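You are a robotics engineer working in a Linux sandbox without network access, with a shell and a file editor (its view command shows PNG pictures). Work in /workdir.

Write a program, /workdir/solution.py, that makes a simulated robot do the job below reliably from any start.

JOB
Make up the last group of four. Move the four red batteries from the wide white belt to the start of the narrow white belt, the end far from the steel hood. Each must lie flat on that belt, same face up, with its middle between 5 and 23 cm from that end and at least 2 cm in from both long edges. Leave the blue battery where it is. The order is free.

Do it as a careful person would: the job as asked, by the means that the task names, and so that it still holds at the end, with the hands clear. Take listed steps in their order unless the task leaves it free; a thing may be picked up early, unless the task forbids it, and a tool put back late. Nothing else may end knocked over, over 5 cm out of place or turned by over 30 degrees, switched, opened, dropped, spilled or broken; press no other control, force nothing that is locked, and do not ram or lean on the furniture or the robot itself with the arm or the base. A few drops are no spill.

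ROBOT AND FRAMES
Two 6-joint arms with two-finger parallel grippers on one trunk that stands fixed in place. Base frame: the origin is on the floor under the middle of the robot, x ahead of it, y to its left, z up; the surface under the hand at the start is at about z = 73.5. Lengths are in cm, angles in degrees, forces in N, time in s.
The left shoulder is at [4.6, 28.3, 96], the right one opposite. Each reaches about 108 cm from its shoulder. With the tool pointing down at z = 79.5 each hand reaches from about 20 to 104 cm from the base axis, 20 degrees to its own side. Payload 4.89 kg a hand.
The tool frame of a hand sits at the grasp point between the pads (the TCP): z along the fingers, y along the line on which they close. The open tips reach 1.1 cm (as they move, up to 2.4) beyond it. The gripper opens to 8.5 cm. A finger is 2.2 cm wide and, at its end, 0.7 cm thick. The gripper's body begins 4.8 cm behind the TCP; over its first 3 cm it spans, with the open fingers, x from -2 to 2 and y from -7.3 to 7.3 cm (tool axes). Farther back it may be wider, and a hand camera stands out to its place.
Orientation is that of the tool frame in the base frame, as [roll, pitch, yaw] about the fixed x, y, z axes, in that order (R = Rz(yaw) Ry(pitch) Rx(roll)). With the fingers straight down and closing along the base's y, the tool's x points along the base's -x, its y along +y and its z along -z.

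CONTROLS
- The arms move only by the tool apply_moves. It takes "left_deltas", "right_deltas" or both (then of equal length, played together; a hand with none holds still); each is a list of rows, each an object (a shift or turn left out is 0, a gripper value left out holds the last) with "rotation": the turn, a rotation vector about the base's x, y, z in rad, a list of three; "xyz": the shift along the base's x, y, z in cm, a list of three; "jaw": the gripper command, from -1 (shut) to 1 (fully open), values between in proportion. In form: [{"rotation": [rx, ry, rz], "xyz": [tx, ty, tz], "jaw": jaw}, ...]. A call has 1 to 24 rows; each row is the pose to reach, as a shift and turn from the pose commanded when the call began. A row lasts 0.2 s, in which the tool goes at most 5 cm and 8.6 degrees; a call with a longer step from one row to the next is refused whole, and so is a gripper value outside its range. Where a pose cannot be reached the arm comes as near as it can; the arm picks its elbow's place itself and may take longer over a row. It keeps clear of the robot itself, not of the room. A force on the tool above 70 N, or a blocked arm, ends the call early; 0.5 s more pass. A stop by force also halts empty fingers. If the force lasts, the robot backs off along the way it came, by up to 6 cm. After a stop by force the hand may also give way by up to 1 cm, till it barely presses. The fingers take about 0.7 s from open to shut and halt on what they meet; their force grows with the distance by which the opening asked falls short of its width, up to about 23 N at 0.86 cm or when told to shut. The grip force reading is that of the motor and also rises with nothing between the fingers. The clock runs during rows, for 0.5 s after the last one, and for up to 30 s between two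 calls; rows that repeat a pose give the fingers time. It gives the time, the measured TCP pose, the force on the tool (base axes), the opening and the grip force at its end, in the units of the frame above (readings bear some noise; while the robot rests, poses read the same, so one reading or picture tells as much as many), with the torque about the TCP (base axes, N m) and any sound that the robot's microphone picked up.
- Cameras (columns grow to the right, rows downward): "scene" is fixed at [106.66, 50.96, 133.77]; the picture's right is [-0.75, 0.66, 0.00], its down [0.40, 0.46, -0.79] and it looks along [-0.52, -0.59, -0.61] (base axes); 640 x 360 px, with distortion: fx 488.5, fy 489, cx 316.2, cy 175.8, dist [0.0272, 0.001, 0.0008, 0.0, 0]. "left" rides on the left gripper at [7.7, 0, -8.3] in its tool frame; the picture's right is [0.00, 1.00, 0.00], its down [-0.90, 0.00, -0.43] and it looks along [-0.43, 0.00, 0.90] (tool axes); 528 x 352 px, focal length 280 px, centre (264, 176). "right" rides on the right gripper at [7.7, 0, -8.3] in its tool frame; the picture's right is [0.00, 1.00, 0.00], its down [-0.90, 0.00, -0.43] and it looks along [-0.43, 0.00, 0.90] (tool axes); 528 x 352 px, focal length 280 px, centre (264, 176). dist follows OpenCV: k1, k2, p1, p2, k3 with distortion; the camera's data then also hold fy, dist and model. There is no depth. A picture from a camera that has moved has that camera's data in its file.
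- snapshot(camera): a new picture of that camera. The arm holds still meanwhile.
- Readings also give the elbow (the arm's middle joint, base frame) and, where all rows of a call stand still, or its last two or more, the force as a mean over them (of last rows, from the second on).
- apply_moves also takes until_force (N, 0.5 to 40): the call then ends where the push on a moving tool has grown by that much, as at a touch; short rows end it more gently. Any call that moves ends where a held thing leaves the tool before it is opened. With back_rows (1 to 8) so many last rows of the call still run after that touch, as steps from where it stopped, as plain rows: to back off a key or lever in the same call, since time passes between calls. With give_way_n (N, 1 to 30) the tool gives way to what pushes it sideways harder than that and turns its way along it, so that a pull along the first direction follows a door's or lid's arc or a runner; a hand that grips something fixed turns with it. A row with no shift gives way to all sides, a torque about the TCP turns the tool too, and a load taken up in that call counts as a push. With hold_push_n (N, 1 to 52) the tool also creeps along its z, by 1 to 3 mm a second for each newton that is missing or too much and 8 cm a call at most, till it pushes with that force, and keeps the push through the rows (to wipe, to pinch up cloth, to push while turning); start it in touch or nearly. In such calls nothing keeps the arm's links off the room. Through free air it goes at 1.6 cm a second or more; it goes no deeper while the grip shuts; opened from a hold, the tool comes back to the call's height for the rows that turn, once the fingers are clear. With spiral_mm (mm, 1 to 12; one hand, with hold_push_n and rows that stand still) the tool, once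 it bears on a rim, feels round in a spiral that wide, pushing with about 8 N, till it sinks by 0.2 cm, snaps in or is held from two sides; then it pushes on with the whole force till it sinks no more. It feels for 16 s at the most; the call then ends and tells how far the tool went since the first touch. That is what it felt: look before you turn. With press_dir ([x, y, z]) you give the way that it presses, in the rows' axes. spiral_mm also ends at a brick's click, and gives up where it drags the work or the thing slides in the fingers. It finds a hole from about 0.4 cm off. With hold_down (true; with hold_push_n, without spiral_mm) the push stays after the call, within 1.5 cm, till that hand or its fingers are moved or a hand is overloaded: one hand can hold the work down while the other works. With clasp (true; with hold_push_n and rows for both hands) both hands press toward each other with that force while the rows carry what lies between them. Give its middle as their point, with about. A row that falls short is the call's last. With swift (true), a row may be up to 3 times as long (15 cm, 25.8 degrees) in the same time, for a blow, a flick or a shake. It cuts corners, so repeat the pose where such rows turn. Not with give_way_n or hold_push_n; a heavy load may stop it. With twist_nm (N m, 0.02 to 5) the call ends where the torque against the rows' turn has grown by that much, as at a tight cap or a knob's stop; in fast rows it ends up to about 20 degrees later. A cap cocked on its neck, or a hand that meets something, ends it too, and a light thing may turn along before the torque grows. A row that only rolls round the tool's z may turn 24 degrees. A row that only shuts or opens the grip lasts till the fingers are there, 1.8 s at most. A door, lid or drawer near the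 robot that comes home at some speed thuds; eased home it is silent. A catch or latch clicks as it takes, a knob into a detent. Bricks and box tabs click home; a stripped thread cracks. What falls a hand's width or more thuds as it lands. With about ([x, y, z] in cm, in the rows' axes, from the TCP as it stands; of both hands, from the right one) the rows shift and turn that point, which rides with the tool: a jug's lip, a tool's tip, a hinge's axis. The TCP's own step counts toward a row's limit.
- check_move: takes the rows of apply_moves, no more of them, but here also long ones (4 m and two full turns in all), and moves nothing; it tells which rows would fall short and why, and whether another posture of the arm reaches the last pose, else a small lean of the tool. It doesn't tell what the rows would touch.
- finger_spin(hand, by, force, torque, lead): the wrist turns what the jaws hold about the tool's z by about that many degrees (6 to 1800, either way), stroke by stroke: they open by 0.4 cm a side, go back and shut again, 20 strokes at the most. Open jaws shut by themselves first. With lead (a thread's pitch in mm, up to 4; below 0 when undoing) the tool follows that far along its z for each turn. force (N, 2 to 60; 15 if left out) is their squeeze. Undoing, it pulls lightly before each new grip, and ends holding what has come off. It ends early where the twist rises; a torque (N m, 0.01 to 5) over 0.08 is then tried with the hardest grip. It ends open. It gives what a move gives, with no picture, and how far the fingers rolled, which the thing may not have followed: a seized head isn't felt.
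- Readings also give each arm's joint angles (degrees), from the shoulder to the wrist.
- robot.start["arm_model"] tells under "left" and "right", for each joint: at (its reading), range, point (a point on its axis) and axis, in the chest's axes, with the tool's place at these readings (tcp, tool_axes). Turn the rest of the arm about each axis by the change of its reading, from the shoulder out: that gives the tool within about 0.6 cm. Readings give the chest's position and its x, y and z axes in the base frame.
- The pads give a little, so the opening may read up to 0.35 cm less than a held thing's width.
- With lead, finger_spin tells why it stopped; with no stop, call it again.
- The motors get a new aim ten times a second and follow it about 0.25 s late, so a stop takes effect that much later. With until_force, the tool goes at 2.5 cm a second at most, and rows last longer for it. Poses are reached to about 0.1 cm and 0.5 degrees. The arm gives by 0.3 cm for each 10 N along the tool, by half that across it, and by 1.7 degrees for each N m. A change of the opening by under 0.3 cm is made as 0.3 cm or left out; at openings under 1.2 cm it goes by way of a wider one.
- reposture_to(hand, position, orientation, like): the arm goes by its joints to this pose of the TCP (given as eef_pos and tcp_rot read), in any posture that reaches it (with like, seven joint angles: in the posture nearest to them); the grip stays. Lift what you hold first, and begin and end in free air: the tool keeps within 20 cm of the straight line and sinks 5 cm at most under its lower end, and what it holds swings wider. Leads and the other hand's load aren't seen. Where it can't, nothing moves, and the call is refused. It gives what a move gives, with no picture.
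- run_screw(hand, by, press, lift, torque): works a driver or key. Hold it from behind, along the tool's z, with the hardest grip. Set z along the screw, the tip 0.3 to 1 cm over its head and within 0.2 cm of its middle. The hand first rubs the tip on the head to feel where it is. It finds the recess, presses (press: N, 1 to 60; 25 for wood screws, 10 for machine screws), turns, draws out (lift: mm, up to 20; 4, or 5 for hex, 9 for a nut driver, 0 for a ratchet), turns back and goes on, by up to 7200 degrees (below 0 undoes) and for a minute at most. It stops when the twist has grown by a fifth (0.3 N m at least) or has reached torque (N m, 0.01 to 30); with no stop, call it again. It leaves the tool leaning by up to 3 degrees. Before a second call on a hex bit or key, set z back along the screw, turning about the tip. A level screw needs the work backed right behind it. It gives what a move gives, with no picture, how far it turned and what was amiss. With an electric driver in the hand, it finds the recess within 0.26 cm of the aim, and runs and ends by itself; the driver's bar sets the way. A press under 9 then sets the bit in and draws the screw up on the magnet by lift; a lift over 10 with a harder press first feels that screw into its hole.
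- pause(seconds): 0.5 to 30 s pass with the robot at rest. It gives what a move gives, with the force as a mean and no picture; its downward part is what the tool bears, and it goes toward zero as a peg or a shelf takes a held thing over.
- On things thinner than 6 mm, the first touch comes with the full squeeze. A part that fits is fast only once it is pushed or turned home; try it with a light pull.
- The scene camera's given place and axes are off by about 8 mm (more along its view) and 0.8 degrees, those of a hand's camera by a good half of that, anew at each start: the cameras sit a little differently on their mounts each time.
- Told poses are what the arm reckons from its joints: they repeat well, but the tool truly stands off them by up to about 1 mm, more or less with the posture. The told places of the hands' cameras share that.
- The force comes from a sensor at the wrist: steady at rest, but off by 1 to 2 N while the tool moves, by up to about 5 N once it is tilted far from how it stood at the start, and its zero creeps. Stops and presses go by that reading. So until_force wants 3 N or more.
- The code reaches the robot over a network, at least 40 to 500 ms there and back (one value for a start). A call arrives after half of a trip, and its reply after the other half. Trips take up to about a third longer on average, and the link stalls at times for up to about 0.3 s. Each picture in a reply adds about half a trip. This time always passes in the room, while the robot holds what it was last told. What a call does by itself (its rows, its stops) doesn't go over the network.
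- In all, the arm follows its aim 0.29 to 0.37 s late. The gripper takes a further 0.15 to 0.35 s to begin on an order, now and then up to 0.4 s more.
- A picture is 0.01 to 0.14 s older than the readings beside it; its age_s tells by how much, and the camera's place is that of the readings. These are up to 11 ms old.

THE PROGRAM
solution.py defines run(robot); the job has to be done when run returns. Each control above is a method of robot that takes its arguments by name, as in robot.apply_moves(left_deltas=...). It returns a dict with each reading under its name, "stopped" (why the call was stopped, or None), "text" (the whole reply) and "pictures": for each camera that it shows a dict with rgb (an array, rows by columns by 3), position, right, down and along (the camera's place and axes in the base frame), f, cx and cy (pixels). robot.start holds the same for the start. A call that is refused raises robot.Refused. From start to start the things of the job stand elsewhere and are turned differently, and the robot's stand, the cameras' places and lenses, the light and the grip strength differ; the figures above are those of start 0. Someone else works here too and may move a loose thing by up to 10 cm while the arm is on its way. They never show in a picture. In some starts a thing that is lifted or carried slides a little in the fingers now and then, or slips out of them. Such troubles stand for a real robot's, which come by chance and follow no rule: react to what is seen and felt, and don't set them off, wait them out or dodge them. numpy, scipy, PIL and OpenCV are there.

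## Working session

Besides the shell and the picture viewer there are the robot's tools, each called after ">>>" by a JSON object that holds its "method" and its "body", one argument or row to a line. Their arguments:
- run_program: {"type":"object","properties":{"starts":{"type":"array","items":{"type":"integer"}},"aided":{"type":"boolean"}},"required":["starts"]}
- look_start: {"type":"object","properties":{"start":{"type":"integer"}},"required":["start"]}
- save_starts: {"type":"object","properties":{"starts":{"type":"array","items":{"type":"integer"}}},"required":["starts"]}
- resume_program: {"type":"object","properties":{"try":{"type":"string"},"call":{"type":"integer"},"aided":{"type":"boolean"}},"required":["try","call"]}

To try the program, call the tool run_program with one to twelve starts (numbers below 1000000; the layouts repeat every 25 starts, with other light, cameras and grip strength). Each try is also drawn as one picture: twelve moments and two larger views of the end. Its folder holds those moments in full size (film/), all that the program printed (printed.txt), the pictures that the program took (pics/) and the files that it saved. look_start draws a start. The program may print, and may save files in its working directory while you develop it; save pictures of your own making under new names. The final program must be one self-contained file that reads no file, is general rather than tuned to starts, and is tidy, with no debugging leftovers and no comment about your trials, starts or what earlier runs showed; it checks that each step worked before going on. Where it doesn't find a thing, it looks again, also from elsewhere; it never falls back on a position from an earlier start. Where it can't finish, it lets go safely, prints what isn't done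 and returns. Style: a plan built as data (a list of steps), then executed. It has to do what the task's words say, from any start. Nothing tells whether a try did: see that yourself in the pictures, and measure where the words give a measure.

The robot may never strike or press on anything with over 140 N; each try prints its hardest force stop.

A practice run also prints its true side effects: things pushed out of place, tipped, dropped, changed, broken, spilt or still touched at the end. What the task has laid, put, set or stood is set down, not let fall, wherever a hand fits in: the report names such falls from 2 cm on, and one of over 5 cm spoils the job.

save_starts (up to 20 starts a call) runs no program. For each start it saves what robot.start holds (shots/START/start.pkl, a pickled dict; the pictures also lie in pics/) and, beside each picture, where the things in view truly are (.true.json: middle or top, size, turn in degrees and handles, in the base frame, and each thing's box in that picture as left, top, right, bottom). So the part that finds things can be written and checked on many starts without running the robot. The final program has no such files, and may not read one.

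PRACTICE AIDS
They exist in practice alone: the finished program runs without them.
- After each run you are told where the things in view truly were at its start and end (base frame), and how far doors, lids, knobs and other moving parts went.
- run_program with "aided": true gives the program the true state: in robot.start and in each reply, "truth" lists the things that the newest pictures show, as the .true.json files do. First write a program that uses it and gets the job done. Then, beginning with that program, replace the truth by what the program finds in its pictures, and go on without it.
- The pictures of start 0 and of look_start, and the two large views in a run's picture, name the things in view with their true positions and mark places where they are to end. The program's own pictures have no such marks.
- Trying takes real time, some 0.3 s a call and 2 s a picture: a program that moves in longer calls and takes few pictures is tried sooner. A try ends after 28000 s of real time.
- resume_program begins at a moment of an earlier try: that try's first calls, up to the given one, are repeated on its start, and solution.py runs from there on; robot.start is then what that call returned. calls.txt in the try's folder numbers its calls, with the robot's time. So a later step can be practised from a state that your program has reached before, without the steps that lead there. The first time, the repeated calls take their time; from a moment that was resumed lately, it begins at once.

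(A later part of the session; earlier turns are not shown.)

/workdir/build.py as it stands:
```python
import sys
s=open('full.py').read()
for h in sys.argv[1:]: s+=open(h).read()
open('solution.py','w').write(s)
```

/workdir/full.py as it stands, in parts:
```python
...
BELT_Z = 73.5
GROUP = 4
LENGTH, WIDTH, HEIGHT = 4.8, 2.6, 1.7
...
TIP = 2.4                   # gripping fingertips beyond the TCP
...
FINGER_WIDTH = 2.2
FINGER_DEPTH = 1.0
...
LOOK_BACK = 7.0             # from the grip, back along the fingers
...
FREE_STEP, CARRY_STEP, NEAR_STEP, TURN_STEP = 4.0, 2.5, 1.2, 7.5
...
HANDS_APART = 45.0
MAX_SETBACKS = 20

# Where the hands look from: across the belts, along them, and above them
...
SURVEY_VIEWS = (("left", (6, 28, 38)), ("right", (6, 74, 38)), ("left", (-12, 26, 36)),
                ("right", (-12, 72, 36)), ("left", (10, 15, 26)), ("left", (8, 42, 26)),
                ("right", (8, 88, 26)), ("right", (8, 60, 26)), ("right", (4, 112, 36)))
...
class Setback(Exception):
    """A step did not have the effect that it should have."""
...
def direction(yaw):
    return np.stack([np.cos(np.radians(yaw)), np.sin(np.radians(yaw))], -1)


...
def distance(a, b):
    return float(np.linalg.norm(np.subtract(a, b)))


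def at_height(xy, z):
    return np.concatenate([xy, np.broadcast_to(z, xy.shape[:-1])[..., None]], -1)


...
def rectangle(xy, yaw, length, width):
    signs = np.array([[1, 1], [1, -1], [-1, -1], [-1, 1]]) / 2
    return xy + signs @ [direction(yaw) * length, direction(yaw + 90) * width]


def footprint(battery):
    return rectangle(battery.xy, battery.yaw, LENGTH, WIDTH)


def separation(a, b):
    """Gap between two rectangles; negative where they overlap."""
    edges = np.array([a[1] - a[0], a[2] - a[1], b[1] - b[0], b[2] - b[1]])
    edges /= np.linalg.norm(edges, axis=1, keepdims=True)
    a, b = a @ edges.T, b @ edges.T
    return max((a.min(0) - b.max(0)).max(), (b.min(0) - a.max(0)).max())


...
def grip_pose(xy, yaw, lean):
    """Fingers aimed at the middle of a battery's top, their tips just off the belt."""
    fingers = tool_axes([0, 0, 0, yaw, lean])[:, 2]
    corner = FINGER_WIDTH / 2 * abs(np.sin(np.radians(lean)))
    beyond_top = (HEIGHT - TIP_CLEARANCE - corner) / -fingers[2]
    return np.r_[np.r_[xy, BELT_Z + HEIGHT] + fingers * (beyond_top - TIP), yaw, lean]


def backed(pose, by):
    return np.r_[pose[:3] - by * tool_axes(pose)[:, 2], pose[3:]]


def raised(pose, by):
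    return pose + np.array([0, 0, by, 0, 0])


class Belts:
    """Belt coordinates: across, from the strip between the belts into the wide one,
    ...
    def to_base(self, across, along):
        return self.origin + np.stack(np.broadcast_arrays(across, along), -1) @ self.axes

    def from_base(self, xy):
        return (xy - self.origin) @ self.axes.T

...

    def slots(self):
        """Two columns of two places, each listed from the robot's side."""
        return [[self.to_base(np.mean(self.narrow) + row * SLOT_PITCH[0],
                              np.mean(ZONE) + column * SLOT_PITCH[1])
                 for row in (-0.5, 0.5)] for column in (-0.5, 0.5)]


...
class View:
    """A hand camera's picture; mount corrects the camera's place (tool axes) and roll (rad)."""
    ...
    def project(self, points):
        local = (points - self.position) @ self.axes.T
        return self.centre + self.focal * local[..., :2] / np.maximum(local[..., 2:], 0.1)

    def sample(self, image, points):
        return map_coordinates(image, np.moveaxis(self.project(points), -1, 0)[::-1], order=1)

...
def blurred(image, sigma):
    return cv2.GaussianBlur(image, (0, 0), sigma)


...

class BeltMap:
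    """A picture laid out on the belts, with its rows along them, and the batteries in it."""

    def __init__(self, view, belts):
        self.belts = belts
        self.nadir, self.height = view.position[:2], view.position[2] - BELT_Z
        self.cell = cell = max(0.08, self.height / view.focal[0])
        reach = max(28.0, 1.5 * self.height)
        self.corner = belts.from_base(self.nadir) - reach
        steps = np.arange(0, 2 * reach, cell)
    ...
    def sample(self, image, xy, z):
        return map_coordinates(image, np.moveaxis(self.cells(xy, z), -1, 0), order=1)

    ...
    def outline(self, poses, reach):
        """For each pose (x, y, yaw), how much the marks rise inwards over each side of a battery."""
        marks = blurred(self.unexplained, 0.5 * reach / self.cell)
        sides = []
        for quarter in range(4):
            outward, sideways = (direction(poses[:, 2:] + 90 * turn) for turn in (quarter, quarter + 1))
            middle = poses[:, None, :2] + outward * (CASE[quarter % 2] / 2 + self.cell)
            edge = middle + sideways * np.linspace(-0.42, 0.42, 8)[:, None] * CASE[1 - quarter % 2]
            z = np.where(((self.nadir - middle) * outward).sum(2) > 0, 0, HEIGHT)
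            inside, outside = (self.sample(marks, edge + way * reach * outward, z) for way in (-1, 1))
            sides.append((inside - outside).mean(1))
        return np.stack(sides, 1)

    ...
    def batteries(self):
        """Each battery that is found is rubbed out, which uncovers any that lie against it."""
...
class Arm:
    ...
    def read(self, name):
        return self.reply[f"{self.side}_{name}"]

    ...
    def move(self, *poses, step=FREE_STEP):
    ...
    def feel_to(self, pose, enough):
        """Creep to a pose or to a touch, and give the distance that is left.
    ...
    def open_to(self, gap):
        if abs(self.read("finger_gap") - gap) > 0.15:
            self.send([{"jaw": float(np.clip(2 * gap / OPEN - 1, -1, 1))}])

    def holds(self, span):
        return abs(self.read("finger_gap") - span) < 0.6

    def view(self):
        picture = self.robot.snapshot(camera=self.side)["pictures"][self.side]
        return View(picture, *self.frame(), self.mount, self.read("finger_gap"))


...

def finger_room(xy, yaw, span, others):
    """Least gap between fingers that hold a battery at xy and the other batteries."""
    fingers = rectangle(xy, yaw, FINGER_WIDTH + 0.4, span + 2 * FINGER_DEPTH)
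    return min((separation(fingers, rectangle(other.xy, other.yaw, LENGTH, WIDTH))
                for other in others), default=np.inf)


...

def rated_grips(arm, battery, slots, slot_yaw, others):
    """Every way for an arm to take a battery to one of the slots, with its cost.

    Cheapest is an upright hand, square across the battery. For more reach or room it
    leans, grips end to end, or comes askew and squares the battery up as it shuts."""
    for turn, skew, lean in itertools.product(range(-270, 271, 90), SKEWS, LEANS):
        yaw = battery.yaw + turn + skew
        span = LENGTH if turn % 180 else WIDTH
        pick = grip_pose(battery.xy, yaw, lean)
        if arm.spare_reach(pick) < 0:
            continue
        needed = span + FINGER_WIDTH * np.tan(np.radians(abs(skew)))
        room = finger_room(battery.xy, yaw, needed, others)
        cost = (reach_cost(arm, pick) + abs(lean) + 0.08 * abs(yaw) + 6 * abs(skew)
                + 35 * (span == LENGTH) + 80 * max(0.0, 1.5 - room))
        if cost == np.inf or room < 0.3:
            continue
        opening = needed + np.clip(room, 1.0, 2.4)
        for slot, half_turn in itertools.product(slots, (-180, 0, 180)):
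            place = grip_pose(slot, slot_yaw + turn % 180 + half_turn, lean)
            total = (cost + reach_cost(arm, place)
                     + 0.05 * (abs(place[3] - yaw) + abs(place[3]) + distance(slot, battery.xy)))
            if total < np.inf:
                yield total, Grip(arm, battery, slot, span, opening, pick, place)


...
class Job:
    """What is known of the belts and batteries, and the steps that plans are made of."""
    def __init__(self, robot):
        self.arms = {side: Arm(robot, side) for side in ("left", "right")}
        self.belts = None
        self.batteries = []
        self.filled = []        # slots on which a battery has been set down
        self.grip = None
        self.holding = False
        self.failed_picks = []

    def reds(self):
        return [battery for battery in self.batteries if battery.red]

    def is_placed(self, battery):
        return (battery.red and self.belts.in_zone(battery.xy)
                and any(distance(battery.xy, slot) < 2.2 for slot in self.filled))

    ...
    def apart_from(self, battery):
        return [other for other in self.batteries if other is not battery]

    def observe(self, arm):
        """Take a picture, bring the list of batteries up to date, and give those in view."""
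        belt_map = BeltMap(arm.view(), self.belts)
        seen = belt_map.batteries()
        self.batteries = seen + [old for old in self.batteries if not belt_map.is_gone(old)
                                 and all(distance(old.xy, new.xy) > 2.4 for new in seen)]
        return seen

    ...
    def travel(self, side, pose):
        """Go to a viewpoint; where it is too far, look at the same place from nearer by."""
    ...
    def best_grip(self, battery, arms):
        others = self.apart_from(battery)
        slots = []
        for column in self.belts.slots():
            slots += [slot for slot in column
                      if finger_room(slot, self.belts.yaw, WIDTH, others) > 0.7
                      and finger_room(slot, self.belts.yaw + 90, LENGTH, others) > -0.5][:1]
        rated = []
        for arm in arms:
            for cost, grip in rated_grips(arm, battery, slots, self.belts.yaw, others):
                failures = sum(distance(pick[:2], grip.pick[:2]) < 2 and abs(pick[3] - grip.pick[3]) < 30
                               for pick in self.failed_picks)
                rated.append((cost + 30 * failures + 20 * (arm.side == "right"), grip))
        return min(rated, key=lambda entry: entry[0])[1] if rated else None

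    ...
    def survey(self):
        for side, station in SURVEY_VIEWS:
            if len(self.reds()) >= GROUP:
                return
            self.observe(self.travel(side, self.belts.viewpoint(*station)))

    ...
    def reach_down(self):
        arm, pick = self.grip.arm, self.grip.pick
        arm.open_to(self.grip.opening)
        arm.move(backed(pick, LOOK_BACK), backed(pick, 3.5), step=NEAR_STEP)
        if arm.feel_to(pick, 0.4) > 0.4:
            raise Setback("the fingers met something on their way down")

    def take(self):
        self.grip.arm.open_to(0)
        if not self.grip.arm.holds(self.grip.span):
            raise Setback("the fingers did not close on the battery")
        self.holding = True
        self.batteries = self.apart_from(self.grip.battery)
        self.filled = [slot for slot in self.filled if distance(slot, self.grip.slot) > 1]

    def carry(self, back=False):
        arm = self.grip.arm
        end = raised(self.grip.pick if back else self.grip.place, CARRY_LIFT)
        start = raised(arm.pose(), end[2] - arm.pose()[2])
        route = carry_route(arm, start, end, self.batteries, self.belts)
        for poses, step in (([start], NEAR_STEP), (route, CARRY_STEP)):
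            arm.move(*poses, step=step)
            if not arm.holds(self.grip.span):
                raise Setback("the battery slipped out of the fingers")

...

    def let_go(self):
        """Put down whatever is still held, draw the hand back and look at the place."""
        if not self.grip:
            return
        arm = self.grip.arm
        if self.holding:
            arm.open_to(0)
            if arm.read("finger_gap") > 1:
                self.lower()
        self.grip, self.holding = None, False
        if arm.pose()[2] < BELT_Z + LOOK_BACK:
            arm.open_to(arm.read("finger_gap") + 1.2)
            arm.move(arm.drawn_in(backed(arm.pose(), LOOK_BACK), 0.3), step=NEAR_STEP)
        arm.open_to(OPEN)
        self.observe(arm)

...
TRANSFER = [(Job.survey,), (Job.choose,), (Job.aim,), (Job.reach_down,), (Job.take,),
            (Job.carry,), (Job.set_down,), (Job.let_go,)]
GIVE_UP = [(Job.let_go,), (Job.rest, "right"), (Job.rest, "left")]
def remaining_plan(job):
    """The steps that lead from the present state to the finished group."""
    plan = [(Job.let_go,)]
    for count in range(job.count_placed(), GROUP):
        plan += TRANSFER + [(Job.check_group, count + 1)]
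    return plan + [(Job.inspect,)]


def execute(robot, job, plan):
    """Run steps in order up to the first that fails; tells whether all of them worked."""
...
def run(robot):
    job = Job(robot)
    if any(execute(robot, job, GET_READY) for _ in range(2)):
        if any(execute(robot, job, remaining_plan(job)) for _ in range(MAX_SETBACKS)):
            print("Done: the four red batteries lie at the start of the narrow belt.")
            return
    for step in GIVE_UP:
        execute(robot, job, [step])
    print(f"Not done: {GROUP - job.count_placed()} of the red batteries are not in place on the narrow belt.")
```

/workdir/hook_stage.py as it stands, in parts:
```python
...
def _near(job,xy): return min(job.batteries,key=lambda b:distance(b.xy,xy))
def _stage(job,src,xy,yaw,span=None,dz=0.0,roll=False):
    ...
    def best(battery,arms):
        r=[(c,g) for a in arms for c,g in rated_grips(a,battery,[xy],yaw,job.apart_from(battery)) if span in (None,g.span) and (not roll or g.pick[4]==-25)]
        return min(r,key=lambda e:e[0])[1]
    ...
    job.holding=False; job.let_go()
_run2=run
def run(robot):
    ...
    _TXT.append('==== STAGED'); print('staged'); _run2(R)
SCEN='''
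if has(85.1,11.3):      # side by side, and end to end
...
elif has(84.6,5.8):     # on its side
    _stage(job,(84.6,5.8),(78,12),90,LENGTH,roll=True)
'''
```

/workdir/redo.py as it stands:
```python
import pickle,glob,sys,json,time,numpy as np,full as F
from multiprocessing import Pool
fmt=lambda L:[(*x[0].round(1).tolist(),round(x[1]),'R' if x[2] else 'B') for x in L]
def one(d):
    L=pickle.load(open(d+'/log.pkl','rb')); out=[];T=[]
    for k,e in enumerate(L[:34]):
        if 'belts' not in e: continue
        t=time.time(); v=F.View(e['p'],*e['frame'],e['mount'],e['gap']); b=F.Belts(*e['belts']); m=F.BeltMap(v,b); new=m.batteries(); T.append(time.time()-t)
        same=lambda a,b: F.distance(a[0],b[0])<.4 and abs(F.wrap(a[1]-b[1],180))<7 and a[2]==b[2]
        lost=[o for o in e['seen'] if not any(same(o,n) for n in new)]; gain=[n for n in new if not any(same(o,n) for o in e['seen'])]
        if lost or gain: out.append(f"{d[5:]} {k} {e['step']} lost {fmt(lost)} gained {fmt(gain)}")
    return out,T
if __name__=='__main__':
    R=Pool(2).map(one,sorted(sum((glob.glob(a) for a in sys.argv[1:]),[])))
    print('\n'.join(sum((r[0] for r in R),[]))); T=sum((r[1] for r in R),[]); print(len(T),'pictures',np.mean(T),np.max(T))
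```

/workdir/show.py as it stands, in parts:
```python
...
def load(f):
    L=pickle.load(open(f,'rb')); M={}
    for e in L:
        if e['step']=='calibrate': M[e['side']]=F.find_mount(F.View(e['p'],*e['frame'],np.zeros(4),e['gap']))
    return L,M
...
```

```bash
cd /workdir && python3 - <<'E'
s=open('full.py').read()
s=s.replace("marks = blurred(self.unexplained, 0.5 * reach / self.cell)","marks = blurred((self.marks + self.unexplained) / 2, 0.5 * reach / self.cell)")
open('full.py','w').write(s)
E
python3 redo.py runs/010_start200 runs/010_start220 runs/010_start210
cat > mk.py <<'E'
import pickle,sys,numpy as np,cv2,full as F
T=[]
for a in sys.argv[1:]:
    d,k=a.split(':'); e=pickle.load(open(f'runs/{d}/log.pkl','rb'))[int(k)]
    v=F.View(e['p'],*e['frame'],e['mount'],e['gap']); b=F.Belts(*e['belts']); m=F.BeltMap(v,b); new=m.batteries()
    im=e['p']['rgb'].copy(); mk=np.repeat((m.marks*255).astype(np.uint8)[...,None],3,2); mk[m.clear<.5]=(0,0,60)
    for x in new:
        cv2.polylines(im,[v.project(F.at_height(F.footprint(x),75.2)).round().astype(np.int32)],True,(0,255,0) if x.red else (255,255,0))
    r,c=np.where(m.clear>.5); mk=mk[r.min():r.max(),c.min():c.max()][:,::-1]; s=min(352/mk.shape[0],528/mk.shape[1]); mk=cv2.resize(mk,None,fx=s,fy=s,interpolation=cv2.INTER_AREA)
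    pad=np.zeros((352,528,3),np.uint8); pad[:mk.shape[0],:mk.shape[1]]=mk[:352,:528]
    T.append(np.vstack([im,pad]))
cv2.imwrite('tmp/a.png',np.hstack(T)[...,::-1])
E
python3 mk.py 010_start210:6 010_start200:19 010_start200:23
```

```text
010_start200 6 stage lost [] gained [(77.8, 2.3, 16, 'R')]
010_start200 13 survey lost [] gained [(85.9, -15.6, 11, 'R'), (77.8, 2.2, 22, 'R')]
010_start200 14 survey lost [] gained [(85.8, -15.9, 11, 'R')]
010_start200 15 survey lost [] gained [(78.8, -0.8, 17, 'R')]
010_start200 16 survey lost [] gained [(79.0, -1.2, 22, 'R')]
010_start200 17 survey lost [] gained [(77.7, 2.6, 22, 'R')]
010_start200 18 survey lost [] gained [(78.7, -0.9, 20, 'R')]
010_start200 23 aim lost [] gained [(77.7, 2.4, 19, 'R')]
010_start210 6 stage lost [] gained [(80.1, 31.7, 0, 'R')]
010_start210 15 survey lost [] gained [(80.2, 31.8, -3, 'R')]
010_start210 19 survey lost [] gained [(80.1, 32.1, 0, 'R')]
010_start210 26 survey lost [] gained [(80.0, 31.8, -5, 'R')]
010_start210 30 survey lost [] gained [(80.2, 32.0, 0, 'R')]
010_start220 8 stage lost [] gained [(86.3, -8.4, 17, 'R')]
010_start220 13 survey lost [] gained [(86.6, -8.4, 20, 'R'), (91.3, 0.4, 1, 'B')]
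010_start220 14 survey lost [] gained [(86.7, -8.5, 19, 'R'), (91.3, -0.0, 0, 'B')]
010_start220 15 survey lost [] gained [(91.4, 0.2, 3, 'B')]
010_start220 17 survey lost [] gained [(86.7, -8.2, 19, 'R'), (91.3, 0.2, 5, 'B')]
010_start220 18 survey lost [] gained [(86.7, -8.5, 18, 'R'), (91.4, 0.2, 5, 'B')]
010_start220 20 survey lost [] gained [(86.6, -8.5, 19, 'R'), (91.2, 0.1, -2, 'B')]
010_start220 22 aim lost [] gained [(86.4, -8.3, 19, 'R')]
010_start220 23 let_go lost [] gained [(86.4, -8.3, 20, 'R')]
010_start220 24 survey lost [] gained [(86.6, -8.4, 20, 'R'), (91.4, 0.4, 0, 'B')]
010_start220 25 survey lost [] gained [(86.7, -8.5, 18, 'R'), (91.4, 0.1, -1, 'B')]
010_start220 26 survey lost [] gained [(91.5, 0.2, -1, 'B')]
010_start220 28 survey lost [] gained [(86.7, -8.2, 19, 'R'), (91.1, 3.3, 4, 'R')]
010_start220 29 survey lost [] gained [(86.8, -8.5, 18, 'R'), (91.4, 0.2, 7, 'B')]
010_start220 31 survey lost [] gained [(86.6, -8.5, 18, 'R'), (91.2, 0.1, -1, 'B')]
72 pictures 0.20825499958462185 0.3480696678161621
```

View /workdir/tmp/a.png

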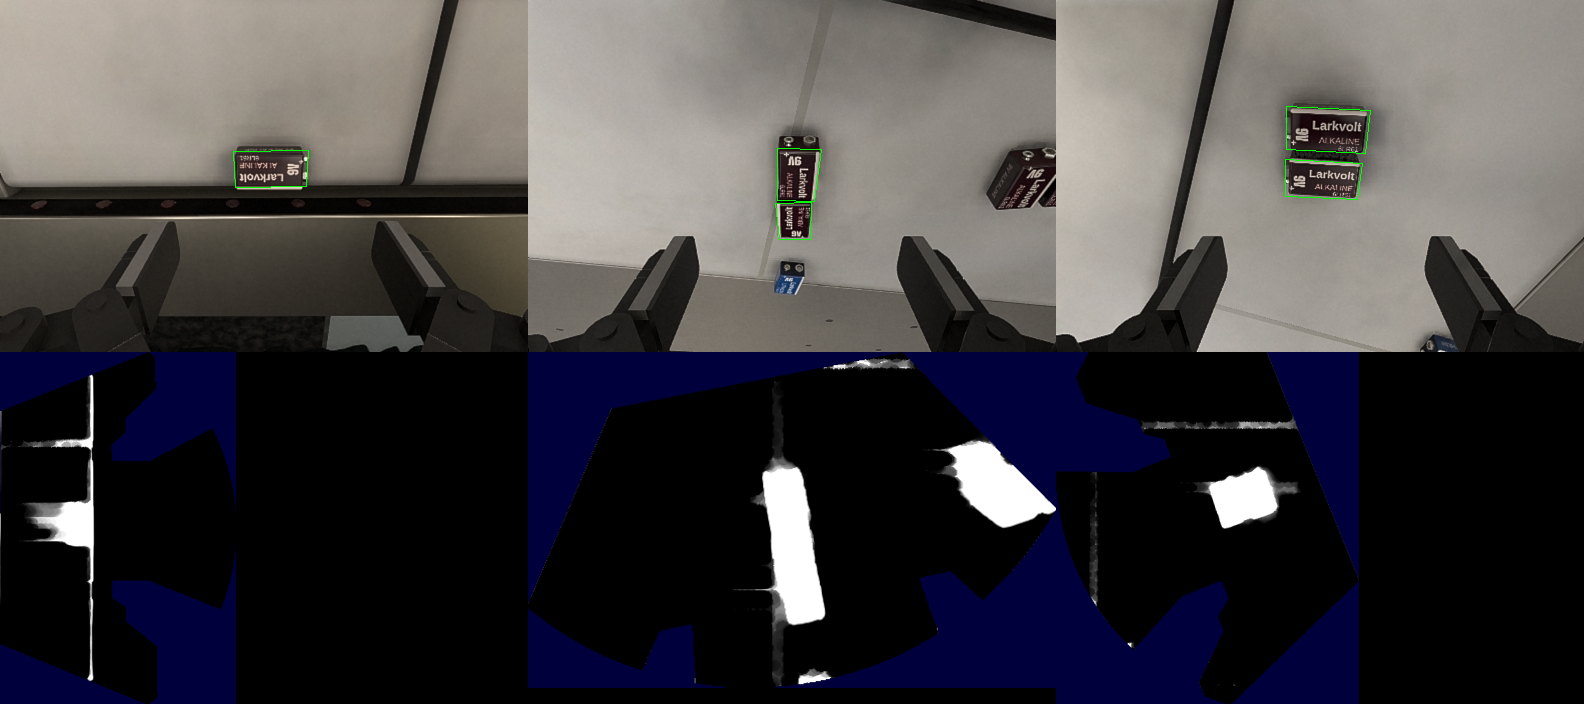

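```bash
cd /workdir && cat > cov.py <<'E'
import pickle,numpy as np,full as F
L=pickle.load(open('runs/010_start210/log.pkl','rb')); A=[];B=[]
for k in (4,5,6,8,10,15,17,19):
    e=L[k]
    if 'belts' not in e: continue
    v=F.View(e['p'],*e['frame'],e['mount'],e['gap']); b=F.Belts(*e['belts']); c,a0=b.from_base(v.position[:2]); h=v.position[2]-73.5
    s=np.arange(-0.5,-14,-.05); t=b.from_base(v.tcp[:2])[0]
    pr=np.median(v.sample(v.grey*v.clear,F.at_height(b.to_base(np.linspace(t-4,t+3,21)[:,None],s),73.5)),0)
    if pr[:60].min()==0: continue
    i=np.argmax(np.diff(pr)); print(k,round(a0,1),round(h,1),s[i].round(2)); A.append([1,-(a0-s[i])/h]); B.append(s[i])
print(np.linalg.lstsq(np.array(A),np.array(B),rcond=None)[:2])
E
python3 cov.py
```

```text
4 28.6 46.4 -2.9
6 9.9 18.4 -2.3
15 28.6 46.3 -2.6
17 26.4 44.7 -2.6
19 15.4 34.6 -2.1
(array([-0.42650331,  3.27478358]), array([0.15076361]))
```

```bash
cd /workdir && python3 - <<'E'
s=open('full.py').read()
def rep(a,b,n=1):
    global s
    assert s.count(a)==n,(a,s.count(a)); s=s.replace(a,b)
rep('''    def slots(self):
''','''    def end_cover(self):
        return rectangle(self.to_base(0, -5.4), self.yaw, 100, 10)

    def slots(self):
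''')
rep('''def finger_room(xy, yaw, span, others):
    """Least gap between fingers that hold a battery at xy and the other batteries."""
    fingers = rectangle(xy, yaw, FINGER_WIDTH + 0.4, span + 2 * FINGER_DEPTH)
    return min((separation(fingers, rectangle(other.xy, other.yaw, LENGTH, WIDTH))
                for other in others), default=np.inf)
''','''def finger_room(xy, yaw, span, obstacles):
    """Least gap between fingers that hold a battery at xy and the obstacles' rectangles."""
    fingers = rectangle(xy, yaw, FINGER_WIDTH + 0.4, span + 2 * FINGER_DEPTH)
    return min(separation(fingers, obstacle) for obstacle in obstacles)
''')
rep("def rated_grips(arm, battery, slots, slot_yaw, others):","def rated_grips(arm, battery, slots, slot_yaw, obstacles):")
rep("room = finger_room(battery.xy, yaw, needed, others)","room = finger_room(battery.xy, yaw, needed, obstacles)")
rep('''        others = self.apart_from(battery)
        slots = []
        for column in self.belts.slots():
            slots += [slot for slot in column
                      if finger_room(slot, self.belts.yaw, WIDTH, others) > 0.7
                      and finger_room(slot, self.belts.yaw + 90, LENGTH, others) > -0.5][:1]
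''','''        obstacles = [self.belts.end_cover(), *map(footprint, self.apart_from(battery))]
        slots = []
        for column in self.belts.slots():
            slots += [slot for slot in column
                      if finger_room(slot, self.belts.yaw, WIDTH, obstacles) > 0.7
                      and finger_room(slot, self.belts.yaw + 90, LENGTH, obstacles) > -0.5][:1]
''')
rep("rated_grips(arm, battery, slots, self.belts.yaw, others)","rated_grips(arm, battery, slots, self.belts.yaw, obstacles)")
rep('''        self.failed_picks = []

''','''        self.failed_picks = []
        self.survey_views = itertools.cycle(SURVEY_VIEWS)
        self.dead_ends = 0

''')
rep('''        for side, station in SURVEY_VIEWS:
            if len(self.reds()) >= GROUP:
                return
            self.observe''','''        """Look from one viewpoint after another until all red batteries are accounted for."""
        for _ in SURVEY_VIEWS:
            if len(self.reds()) >= GROUP:
                return
            side, station = next(self.survey_views)
            self.observe''')
rep('''        self.batteries = []
        raise Setback("no hand''','''        self.dead_ends += 1
        self.batteries = [battery for battery in self.batteries if self.is_placed(battery) or not battery.red]
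        raise Setback("no hand''')
rep('''        arm.move(backed(pick, LOOK_BACK), backed(pick, 3.5), step=NEAR_STEP)
''','''        arm.move(backed(pick, LOOK_BACK), backed(pick, 4.5), step=NEAR_STEP)
''')
rep("MAX_SETBACKS = 20\n","MAX_SETBACKS, MAX_DEAD_ENDS = 20, 3\n")
rep('''        if any(execute(robot, job, remaining_plan(job)) for _ in range(MAX_SETBACKS)):
            print("Done: the four red batteries lie at the start of the narrow belt.")
            return
''','''        for _ in range(MAX_SETBACKS):
            if execute(robot, job, remaining_plan(job)):
                print("Done: the four red batteries lie at the start of the narrow belt.")
                return
            if job.dead_ends >= MAX_DEAD_ENDS:
                break
''')
open('full.py','w').write(s)
h=open('hook_stage.py').read()
h=h.replace("job.apart_from(battery))","[job.belts.end_cover(),*map(footprint,job.apart_from(battery))])")
h=h.replace("_stage(job,(84.6,5.8),(78,12),90,LENGTH,roll=True)","_stage(job,(84.6,5.8),(79,22),0,LENGTH,roll=True); _peek(job,(79,22))")
h=h.replace("_run2=run","""def _peek(job,xy):
    arm=job.arms['left']; b=_near(job,xy)
    for y in (-90,0,90):
        arm.move(backed(grip_pose(b.xy,b.yaw+y,-15 if y else 0),LOOK_BACK)); job.observe(arm)
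_run2=run""")
open('hook_stage.py','w').write(h)
E
python3 redo.py 'runs/008*' 'runs/009*'; python3 build.py hook_log.py hook_stage.py
```

```text
264 pictures 0.20583994009278037 0.46416425704956055
```

>>> {"method": "run_program", "body": {
  "starts": [220,210,201]
}}

```text
start 220: the program ran to its end; ended at 210 s after 112 calls; force stops 0; side effects: none; picture: runs/011_start220/film.png
truly, at the start (base frame, cm): block battery middle [83.6, 2.2, 74.4], turned 123.0 degrees; outfeed belt start top [60.9, 20.0, 73.5], turned -90.0 degrees; block battery middle [90.1, 21.5, 74.4], turned -171.0 degrees; block battery middle [82.2, -9.9, 74.4], turned 15.0 degrees; block battery middle [75.5, -0.2, 74.4], turned -46.0 degrees; lithium battery middle [91.1, 0.3, 74.4], turned -90.0 degrees
truly, at the end (base frame, cm): block battery middle [64.4, 23.5, 74.4], turned 91.0 degrees; outfeed belt start top [60.9, 20.0, 73.5], turned -90.0 degrees; block battery middle [57.6, 24.1, 74.4], turned -90.0 degrees; block battery middle [57.7, 16.2, 74.4], turned 90.0 degrees; block battery middle [64.5, 16.1, 74.4], turned -90.0 degrees
staged
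Setback in choose: no hand can get at a battery
Done: the four red batteries lie at the start of the narrow belt.

start 210: the program ran to its end; ended at 282 s after 163 calls; force stops 0; side effects: none; picture: runs/011_start210/film.png
truly, at the start (base frame, cm): block battery middle [78.1, 19.6, 74.4], turned -131.0 degrees; outfeed belt start top [60.9, 20.0, 73.5], turned -90.0 degrees; block battery middle [72.4, 12.1, 74.4], turned -170.0 degrees; block battery middle [77.4, 4.3, 74.4], turned -159.0 degrees; block battery middle [74.3, -8.0, 74.4], turned -47.0 degrees
truly, at the end (base frame, cm): block battery middle [64.2, 23.9, 74.4], turned -90.0 degrees; outfeed belt start top [60.9, 20.0, 73.5], turned -90.0 degrees; block battery middle [57.7, 24.2, 74.4], turned 90.0 degrees; block battery middle [64.0, 16.1, 74.4], turned -89.0 degrees; block battery middle [57.3, 16.1, 74.4], turned -90.0 degrees
staged
Setback in carry: stopped in row 4 (left hand): the held thing left the tool; the commanded pose is now the measured one
Setback in carry: stopped in row 7 (left hand): the held thing left the tool; the commanded pose is now the measured one
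Setback in carry: stopped in row 3 (left hand): the held thing left the tool; the commanded pose is now the measured one
Done: the four red batteries lie at the start of the narrow belt.

start 201: the program ran to its end; ended at 212 s after 122 calls; force stops 0; side effects: group battery tipped; picture: runs/011_start201/film.png
truly, at the start (base frame, cm): block battery middle [93.4, 10.7, 74.4], turned 149.0 degrees; outfeed belt start top [65.9, 20.0, 73.5], turned -90.0 degrees; block battery middle [84.6, 5.8, 74.4], turned -110.0 degrees; block battery middle [85.4, 15.8, 74.4], turned -23.0 degrees; block battery middle [84.0, -3.4, 74.4], turned -4.0 degrees
truly, at the end (base frame, cm): block battery middle [69.5, 15.9, 74.4], turned 90.0 degrees; outfeed belt start top [65.9, 20.0, 73.5], turned -90.0 degrees; block battery middle [69.5, 23.6, 74.8], turned 179.0 degrees; block battery middle [62.4, 23.9, 74.4], turned -90.0 degrees; block battery middle [62.5, 15.9, 74.4], turned -89.0 degrees
staged
Setback in take: the fingers did not close on the battery
Setback in take: the fingers did not close on the battery
Done: the four red batteries lie at the start of the narrow belt.
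```

```bash
cd /workdir && grep "pic\|^take\|STAGED" runs/011_start201/trace.txt | cut -c1-170 | head -32; python3 mk.py 011_start201:7 011_start201:8 011_start201:9; awk '/STAGED/{f=1} f' runs/011_start220/trace.txt | grep "pic\|SETBACK\|^take" | cut -c1-170
```

```text
  pic 4 seen [(93.5, 10.5, 59, 'R'), (84.1, -3.3, 89, 'R'), (85.7, 15.7, 69, 'R'), (96.5, 4.6, -2, 'B'), (85.0, 5.5, -19, 'R')] known 5
  pic 5 seen [(84.7, 5.7, -20, 'R'), (96.3, 4.7, -1, 'B')] known 5
  pic 6 seen [(93.1, 10.7, 57, 'R'), (85.3, 16.0, 67, 'R'), (79.1, 19.8, 1, 'R')] known 5
  pic 7 seen [(79.2, 19.4, 1, 'R')] known 5
  pic 8 seen [(85.4, 15.8, 68, 'R'), (79.6, 20.0, -8, 'R')] known 5
  pic 9 seen [(79.3, 20.4, 0, 'R'), (85.4, 16.0, 67, 'R')] known 5
==== STAGED
  pic 14 seen [(93.5, 10.5, 58, 'R'), (96.5, 4.6, -1, 'B'), (84.2, -3.4, -88, 'R'), (85.8, 15.7, 68, 'R'), (79.7, 20.0, 0, 'R')] known 5
  pic 15 seen [(83.9, -3.3, 89, 'R')] known 5
take left n1 [84.0, -3.2, 76.3, 89.3, 5.0] gap 2.64 44.1 F[-0.4, -0.3, 1.0] sp 3.5 t95.8  
  pic 16 seen [(62.6, 15.9, 0, 'R')] known 5
  pic 17 seen [(85.5, 16.0, 67, 'R'), (96.2, 4.8, -1, 'B'), (93.3, 10.6, 60, 'R')] known 5
take left n1 [93.2, 10.3, 76.4, 59.8, -14.8] gap 2.64 43.8 F[0.8, 0.2, 0.0] sp 0.7 t118.8  
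  pic 18 seen [(69.3, 16.0, 2, 'R')] known 5
  pic 19 seen [(85.4, 16.0, 67, 'R')] known 5
take left n1 [85.4, 16.0, 76.2, 67.3, -0.1] gap 2.6 44.0 F[-0.2, -0.2, 0.7] sp 9.1 t142.7  
  pic 20 seen [(62.6, 15.9, 1, 'R'), (62.5, 23.8, -1, 'R')] known 5
  pic 21 seen [(79.6, 20.0, -4, 'R')] known 5
take left n1 [79.6, 19.9, 76.2, -4.1, -0.2] gap 1.72 43.7 F[0.4, 0.0, 0.8] sp 15.9 t165.6  
  pic 22 seen [(79.6, 20.0, -6, 'R')] known 5
  pic 23 seen [(79.6, 20.0, -7, 'R')] known 5
take left n1 [79.6, 20.0, 76.2, -7.0, 0.1] gap 1.72 43.4 F[0.6, 0.3, 0.5] sp 15.9 t180.6  
  pic 24 seen [(79.6, 20.1, -10, 'R')] known 5
  pic 25 seen [(69.4, 16.1, 0, 'R'), (79.2, 20.4, -6, 'R')] known 5
take left n1 [79.3, 20.4, 76.2, 84.0, -0.1] gap 4.84 43.5 F[0.7, -0.1, 0.7] sp 16.3 t197.7  
  pic 26 seen [(62.5, 23.9, 0, 'R'), (69.6, 23.9, -2, 'R')] known 5
  pic 27 seen [(96.6, 4.5, 0, 'B'), (62.7, 23.7, 1, 'R'), (69.4, 15.9, 1, 'R'), (62.7, 15.9, 2, 'R'), (70.1, 23.7, 0, 'R')] known 5
  pic 13 seen [(91.1, 3.2, 3, 'R'), (82.5, -9.7, -74, 'R'), (90.3, 21.2, -81, 'R'), (86.7, -8.3, 21, 'R'), (91.3, 0.3, 1, 'B')] known 5
  pic 14 seen [(82.0, -9.8, -74, 'R'), (86.6, -8.3, 18, 'R')] known 5
take left n1 [81.8, -9.9, 76.4, 16.0, -9.9] gap 4.83 21.8 F[-0.1, 0.2, 0.4] sp 3.3 t101.4  
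  pic 15 seen [(57.6, 16.2, 1, 'R')] known 5
  pic 16 seen [(86.4, -8.3, 19, 'R')] known 5
take right n1 [86.4, -8.3, 76.2, 19.4, 0.0] gap 2.65 22.2 F[-0.6, -0.7, 0.5] sp 5.4 t132.6  
  pic 17 seen [(64.4, 16.1, 0, 'R'), (57.4, 16.2, 2, 'R')] known 5
  pic 18 seen [(90.0, 21.4, -82, 'R')] known 5
take left n1 [90.0, 21.4, 76.2, -82.1, 0.0] gap 2.6 22.0 F[0.2, 0.2, 0.9] sp 6.1 t163.4  
  pic 19 seen [(57.3, 16.4, 1, 'R'), (57.6, 24.1, -1, 'R')] known 5
SETBACK
  pic 20 seen [(90.9, 3.1, 1, 'R'), (91.2, -0.1, 0, 'B')] known 5
  pic 21 seen [(91.0, 3.5, 1, 'R')] known 5
take left n1 [91.0, 3.9, 76.4, -89.3, -20.1] gap 4.83 21.2 F[0.2, 0.0, 0.9] sp 2.7 t194.3  
  pic 22 seen [(64.3, 23.9, -1, 'R'), (57.8, 24.3, 0, 'R'), (64.5, 16.3, 4, 'R')] known 5
  pic 23 seen [(64.4, 23.5, 1, 'R'), (64.8, 16.0, 4, 'R'), (57.9, 24.1, 1, 'R'), (57.7, 16.2, 1, 'R')] known 5
```

View /workdir/tmp/a.png

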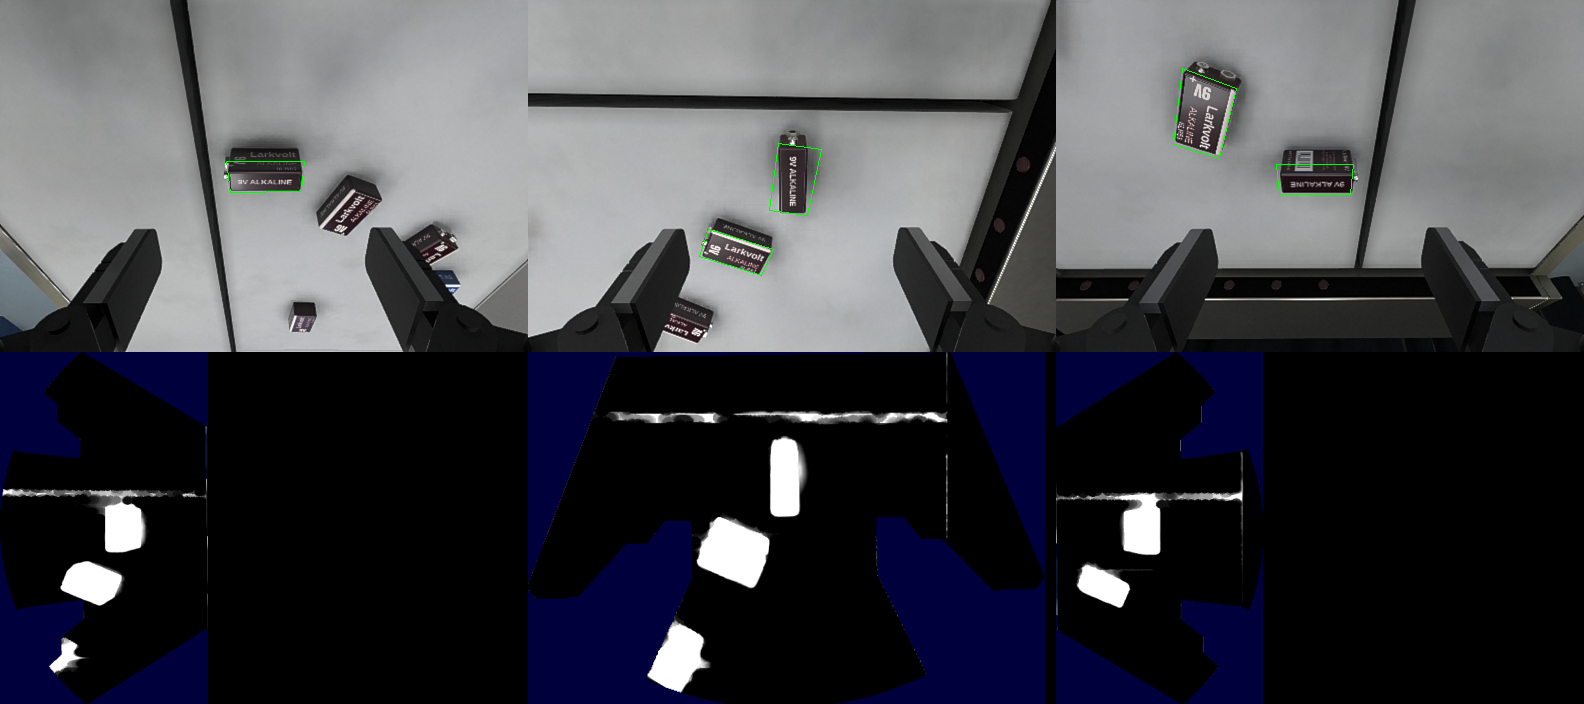

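```bash
cd /workdir && cp full.py full_v3.py && python3 - <<'E'
s=open('full.py').read()
def rep(a,b,n=1):
    global s
    assert s.count(a)==n,(a,s.count(a)); s=s.replace(a,b)
rep('''class BeltMap:
''','''def bar_code_score(view, xy, facing):
    """How much a pale band stands out on one face of a battery that is on its narrow side."""
    lengthwise = np.linspace(-1.6, 1.6, 33)[:, None] * direction(facing + 90)
    foot = xy + HEIGHT / 2 * direction(facing) + lengthwise
    profile = np.median([view.sample(view.grey, at_height(foot, BELT_Z + z))
                         for z in np.linspace(0.5, WIDTH - 0.5, 15)], 0)
    bands = np.convolve(profile + 8, np.ones(9), "valid")
    return bands.max() / bands.min()


class BeltMap:
''')
rep('''        return abs(self.read("finger_gap") - span) < 0.6''','''        return abs(self.read("finger_gap") - span) < 0.45''')
rep('''        self.grip.arm.open_to(0)
        if not self.grip.arm.holds(self.grip.span):
            raise Setback("the fingers did not close''','''        arm = self.grip.arm
        arm.open_to(0)
        if arm.holds(HEIGHT):
            self.grip = self.grip._replace(span=HEIGHT)
        if not arm.holds(self.grip.span):
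            raise Setback("the fingers did not close''')
rep('''    def let_go(self):
''','''    def ensure_flat(self):
        """Tip a battery that is on its narrow side onto its back, the face with the bar code."""
        if self.grip.span != HEIGHT:
            return
        slot = self.filled.pop()
        self.let_go()
        scores = {}
        for yaw in (self.belts.yaw - 90, self.belts.yaw + 90):
            arm = self.travel("left", backed(grip_pose(slot, yaw, -15), LOOK_BACK))
            scores[yaw + 180] = bar_code_score(arm.view(), slot, yaw + 180)
        top = np.r_[slot, BELT_Z + WIDTH - 0.5 + TIP, yaw, 0]
        before_front = top - np.r_[3 * direction(max(scores, key=scores.get)), 0, 0, 0]
        arm.open_to(0)
        arm.move(raised(before_front, 5), before_front, step=NEAR_STEP)
        arm.feel_to(top, 0.4)
        arm.move(raised(top, 5))
        raise Setback("the battery was on its side; it has been tipped over and must be set down again")

    def let_go(self):
''')
rep("(Job.carry,), (Job.set_down,), (Job.let_go,)]","(Job.carry,), (Job.set_down,), (Job.ensure_flat,), (Job.let_go,)]")
open('full.py','w').write(s)
h=open('hook_stage.py').read()
h=h[:h.index("SCEN='''")]+'''SCEN="""
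b=min(job.reds(),key=lambda b:distance(b.xy,(78,12)))
spot=max([(x,y) for x in (74,77,80) for y in range(-8,22,3) if job.belts.from_base(np.array([x,y]))[1]>14],key=lambda p,J=job,b=b:min(distance(p,o.xy) for o in J.apart_from(b)))
_stage(job,b.xy,spot,0,LENGTH,roll=True)
"""
_bc=bar_code_score
def bar_code_score(*a):
    r=_bc(*a); print('bar code',round(a[2]),round(r,2)); return r
'''
open('hook_stage2.py','w').write(h)
E
python3 build.py hook_log.py hook_stage2.py; cat runs/0{06,07,08,09}*/trace.txt | grep "^carry\|^set_down\|^take" | grep -o "gap [0-9.]*" | sort | uniq -c | tr '\n' ' '
```

```text
     18 gap 0.0       1 gap 0.55       1 gap 1.79       1 gap 2.31       1 gap 2.55      26 gap 2.58     125 gap 2.59     221 gap 2.6      48 gap 2.61      75 gap 2.62      36 gap 2.63     137 gap 2.64     107 gap 2.65       8 gap 4.83       6 gap 4.84       2 gap 4.88       2 gap 4.89 
```

>>> {"method": "run_program", "body": {
  "starts": [201,202,209,118,216]
}}

```text
start 201: the program ran to its end; ended at 176 s after 102 calls; force stops 0; side effects: group battery tipped; picture: runs/012_start201/film.png
truly, at the start (base frame, cm): block battery middle [93.4, 10.7, 74.4], turned 149.0 degrees; outfeed belt start top [65.9, 20.0, 73.5], turned -90.0 degrees; block battery middle [84.6, 5.8, 74.4], turned -110.0 degrees; block battery middle [85.4, 15.8, 74.4], turned -23.0 degrees; block battery middle [84.0, -3.4, 74.4], turned -4.0 degrees
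truly, at the end (base frame, cm): block battery middle [69.5, 23.9, 74.4], turned 90.0 degrees; outfeed belt start top [65.9, 20.0, 73.5], turned -90.0 degrees; block battery middle [69.3, 16.0, 74.4], turned -90.0 degrees; block battery middle [62.6, 24.3, 74.8], turned 0.0 degrees; block battery middle [62.4, 16.0, 74.4], turned -90.0 degrees
staged
Setback in aim: the battery is no longer where it was seen
Setback in aim: the battery is no longer where it was seen
Done: the four red batteries lie at the start of the narrow belt.

start 202: the program ran to its end; ended at 208 s after 121 calls; force stops 0; side effects: none; picture: runs/012_start202/film.png
truly, at the start (base frame, cm): block battery middle [91.2, 18.4, 74.4], turned 61.0 degrees; outfeed belt start top [65.9, 20.0, 73.5], turned -90.0 degrees; block battery middle [92.5, 5.0, 74.4], turned 134.0 degrees; block battery middle [85.6, 1.8, 74.4], turned -175.0 degrees; block battery middle [87.6, -10.0, 74.4], turned 143.0 degrees; lithium battery middle [100.3, -14.0, 74.4], turned -90.0 degrees
truly, at the end (base frame, cm): block battery middle [69.5, 24.0, 74.4], turned 90.0 degrees; outfeed belt start top [65.9, 20.0, 73.5], turned -90.0 degrees; block battery middle [62.7, 24.0, 74.4], turned 90.0 degrees; block battery middle [62.4, 16.0, 74.4], turned -91.0 degrees; block battery middle [69.4, 16.1, 74.4], turned 90.0 degrees
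truly, parts that move: infeed mode selector turns from -35 (shut) to 35 (open) degrees: -35 at the start, -35 to -35 on the way, -35 at the end; infeed start button slides from 0 (shut) to 3 (open) mm: -0 at the start, -0 to -0 on the way, -0 at the end
staged
bar code 90 1.15
bar code 270 2.36
Setback in ensure_flat: the battery was on its side; it has been tipped over and must be set down again
Setback in aim: the battery is no longer where it was seen
Done: the four red batteries lie at the start of the narrow belt.

start 209: the program ran to its end; ended at 249 s after 127 calls; force stops 0; side effects: none; picture: runs/012_start209/film.png
truly, at the start (base frame, cm): block battery middle [74.2, -18.3, 74.4], turned -48.0 degrees; outfeed belt start top [60.9, 25.0, 73.5], turned -90.0 degrees; block battery middle [74.2, -5.1, 74.4], turned -130.0 degrees; block battery middle [96.6, -0.7, 74.4], turned -96.0 degrees; block battery middle [80.7, -46.6, 74.4], turned 101.0 degrees; lithium battery middle [91.1, -27.3, 74.4], turned -90.0 degrees
truly, at the end (base frame, cm): block battery middle [63.9, 20.7, 74.4], turned -90.0 degrees; outfeed belt start top [60.9, 25.0, 73.5], turned -90.0 degrees; block battery middle [64.2, 28.6, 74.4], turned -90.0 degrees; block battery middle [57.4, 28.7, 74.4], turned -91.0 degrees; block battery middle [57.5, 20.7, 74.4], turned 90.0 degrees
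staged
bar code 90 1.19
bar code 270 2.28
Setback in ensure_flat: the battery was on its side; it has been tipped over and must be set down again
Setback in aim: the battery is no longer where it was seen
Done: the four red batteries lie at the start of the narrow belt.

start 118: the program ran to its end; ended at 236 s after 118 calls; force stops 0; side effects: none; picture: runs/012_start118/film.png
truly, at the start (base frame, cm): block battery middle [81.2, 10.5, 74.4], turned 93.0 degrees; outfeed belt start top [60.9, 20.0, 73.5], turned -90.0 degrees; block battery middle [82.1, 18.6, 74.4], turned 106.0 degrees; block battery middle [95.9, -24.3, 74.4], turned 57.0 degrees; block battery middle [75.4, -22.5, 74.4], turned 130.0 degrees; lithium battery middle [91.1, -10.5, 74.4], turned -90.0 degrees
truly, at the end (base frame, cm): block battery middle [57.7, 24.1, 74.4], turned 90.0 degrees; outfeed belt start top [60.9, 20.0, 73.5], turned -90.0 degrees; block battery middle [64.5, 24.1, 74.4], turned 90.0 degrees; block battery middle [57.8, 16.0, 74.4], turned 90.0 degrees; block battery middle [64.5, 16.1, 74.4], turned 90.0 degrees
staged
bar code 90 1.62
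bar code 270 1.07
Setback in ensure_flat: the battery was on its side; it has been tipped over and must be set down again
Done: the four red batteries lie at the start of the narrow belt.

start 216: the program ran to its end; ended at 236 s after 124 calls; force stops 0; side effects: none; picture: runs/012_start216/film.png
truly, at the start (base frame, cm): block battery middle [97.4, 21.9, 74.4], turned -11.0 degrees; outfeed belt start top [60.9, 25.0, 73.5], turned -90.0 degrees; block battery middle [72.5, 10.3, 74.4], turned 45.0 degrees; block battery middle [86.4, -9.4, 74.4], turned 52.0 degrees; block battery middle [87.4, 8.4, 74.4], turned -93.0 degrees; lithium battery middle [91.1, 3.7, 74.4], turned -90.0 degrees
truly, at the end (base frame, cm): block battery middle [64.5, 28.8, 74.4], turned -90.0 degrees; outfeed belt start top [60.9, 25.0, 73.5], turned -90.0 degrees; block battery middle [57.9, 29.0, 74.4], turned 90.0 degrees; block battery middle [57.8, 21.0, 74.4], turned 90.0 degrees; block battery middle [64.4, 20.9, 74.4], turned -91.0 degrees
truly, parts that move: infeed mode selector turns from -35 (shut) to 35 (open) degrees: -35 at the start, -35 to -35 on the way, -35 at the end
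staged
bar code 90 1.07
bar code 270 2.05
Setback in ensure_flat: the battery was on its side; it has been tipped over and must be set down again
Setback in aim: the battery is no longer where it was seen
Done: the four red batteries lie at the start of the narrow belt.
```

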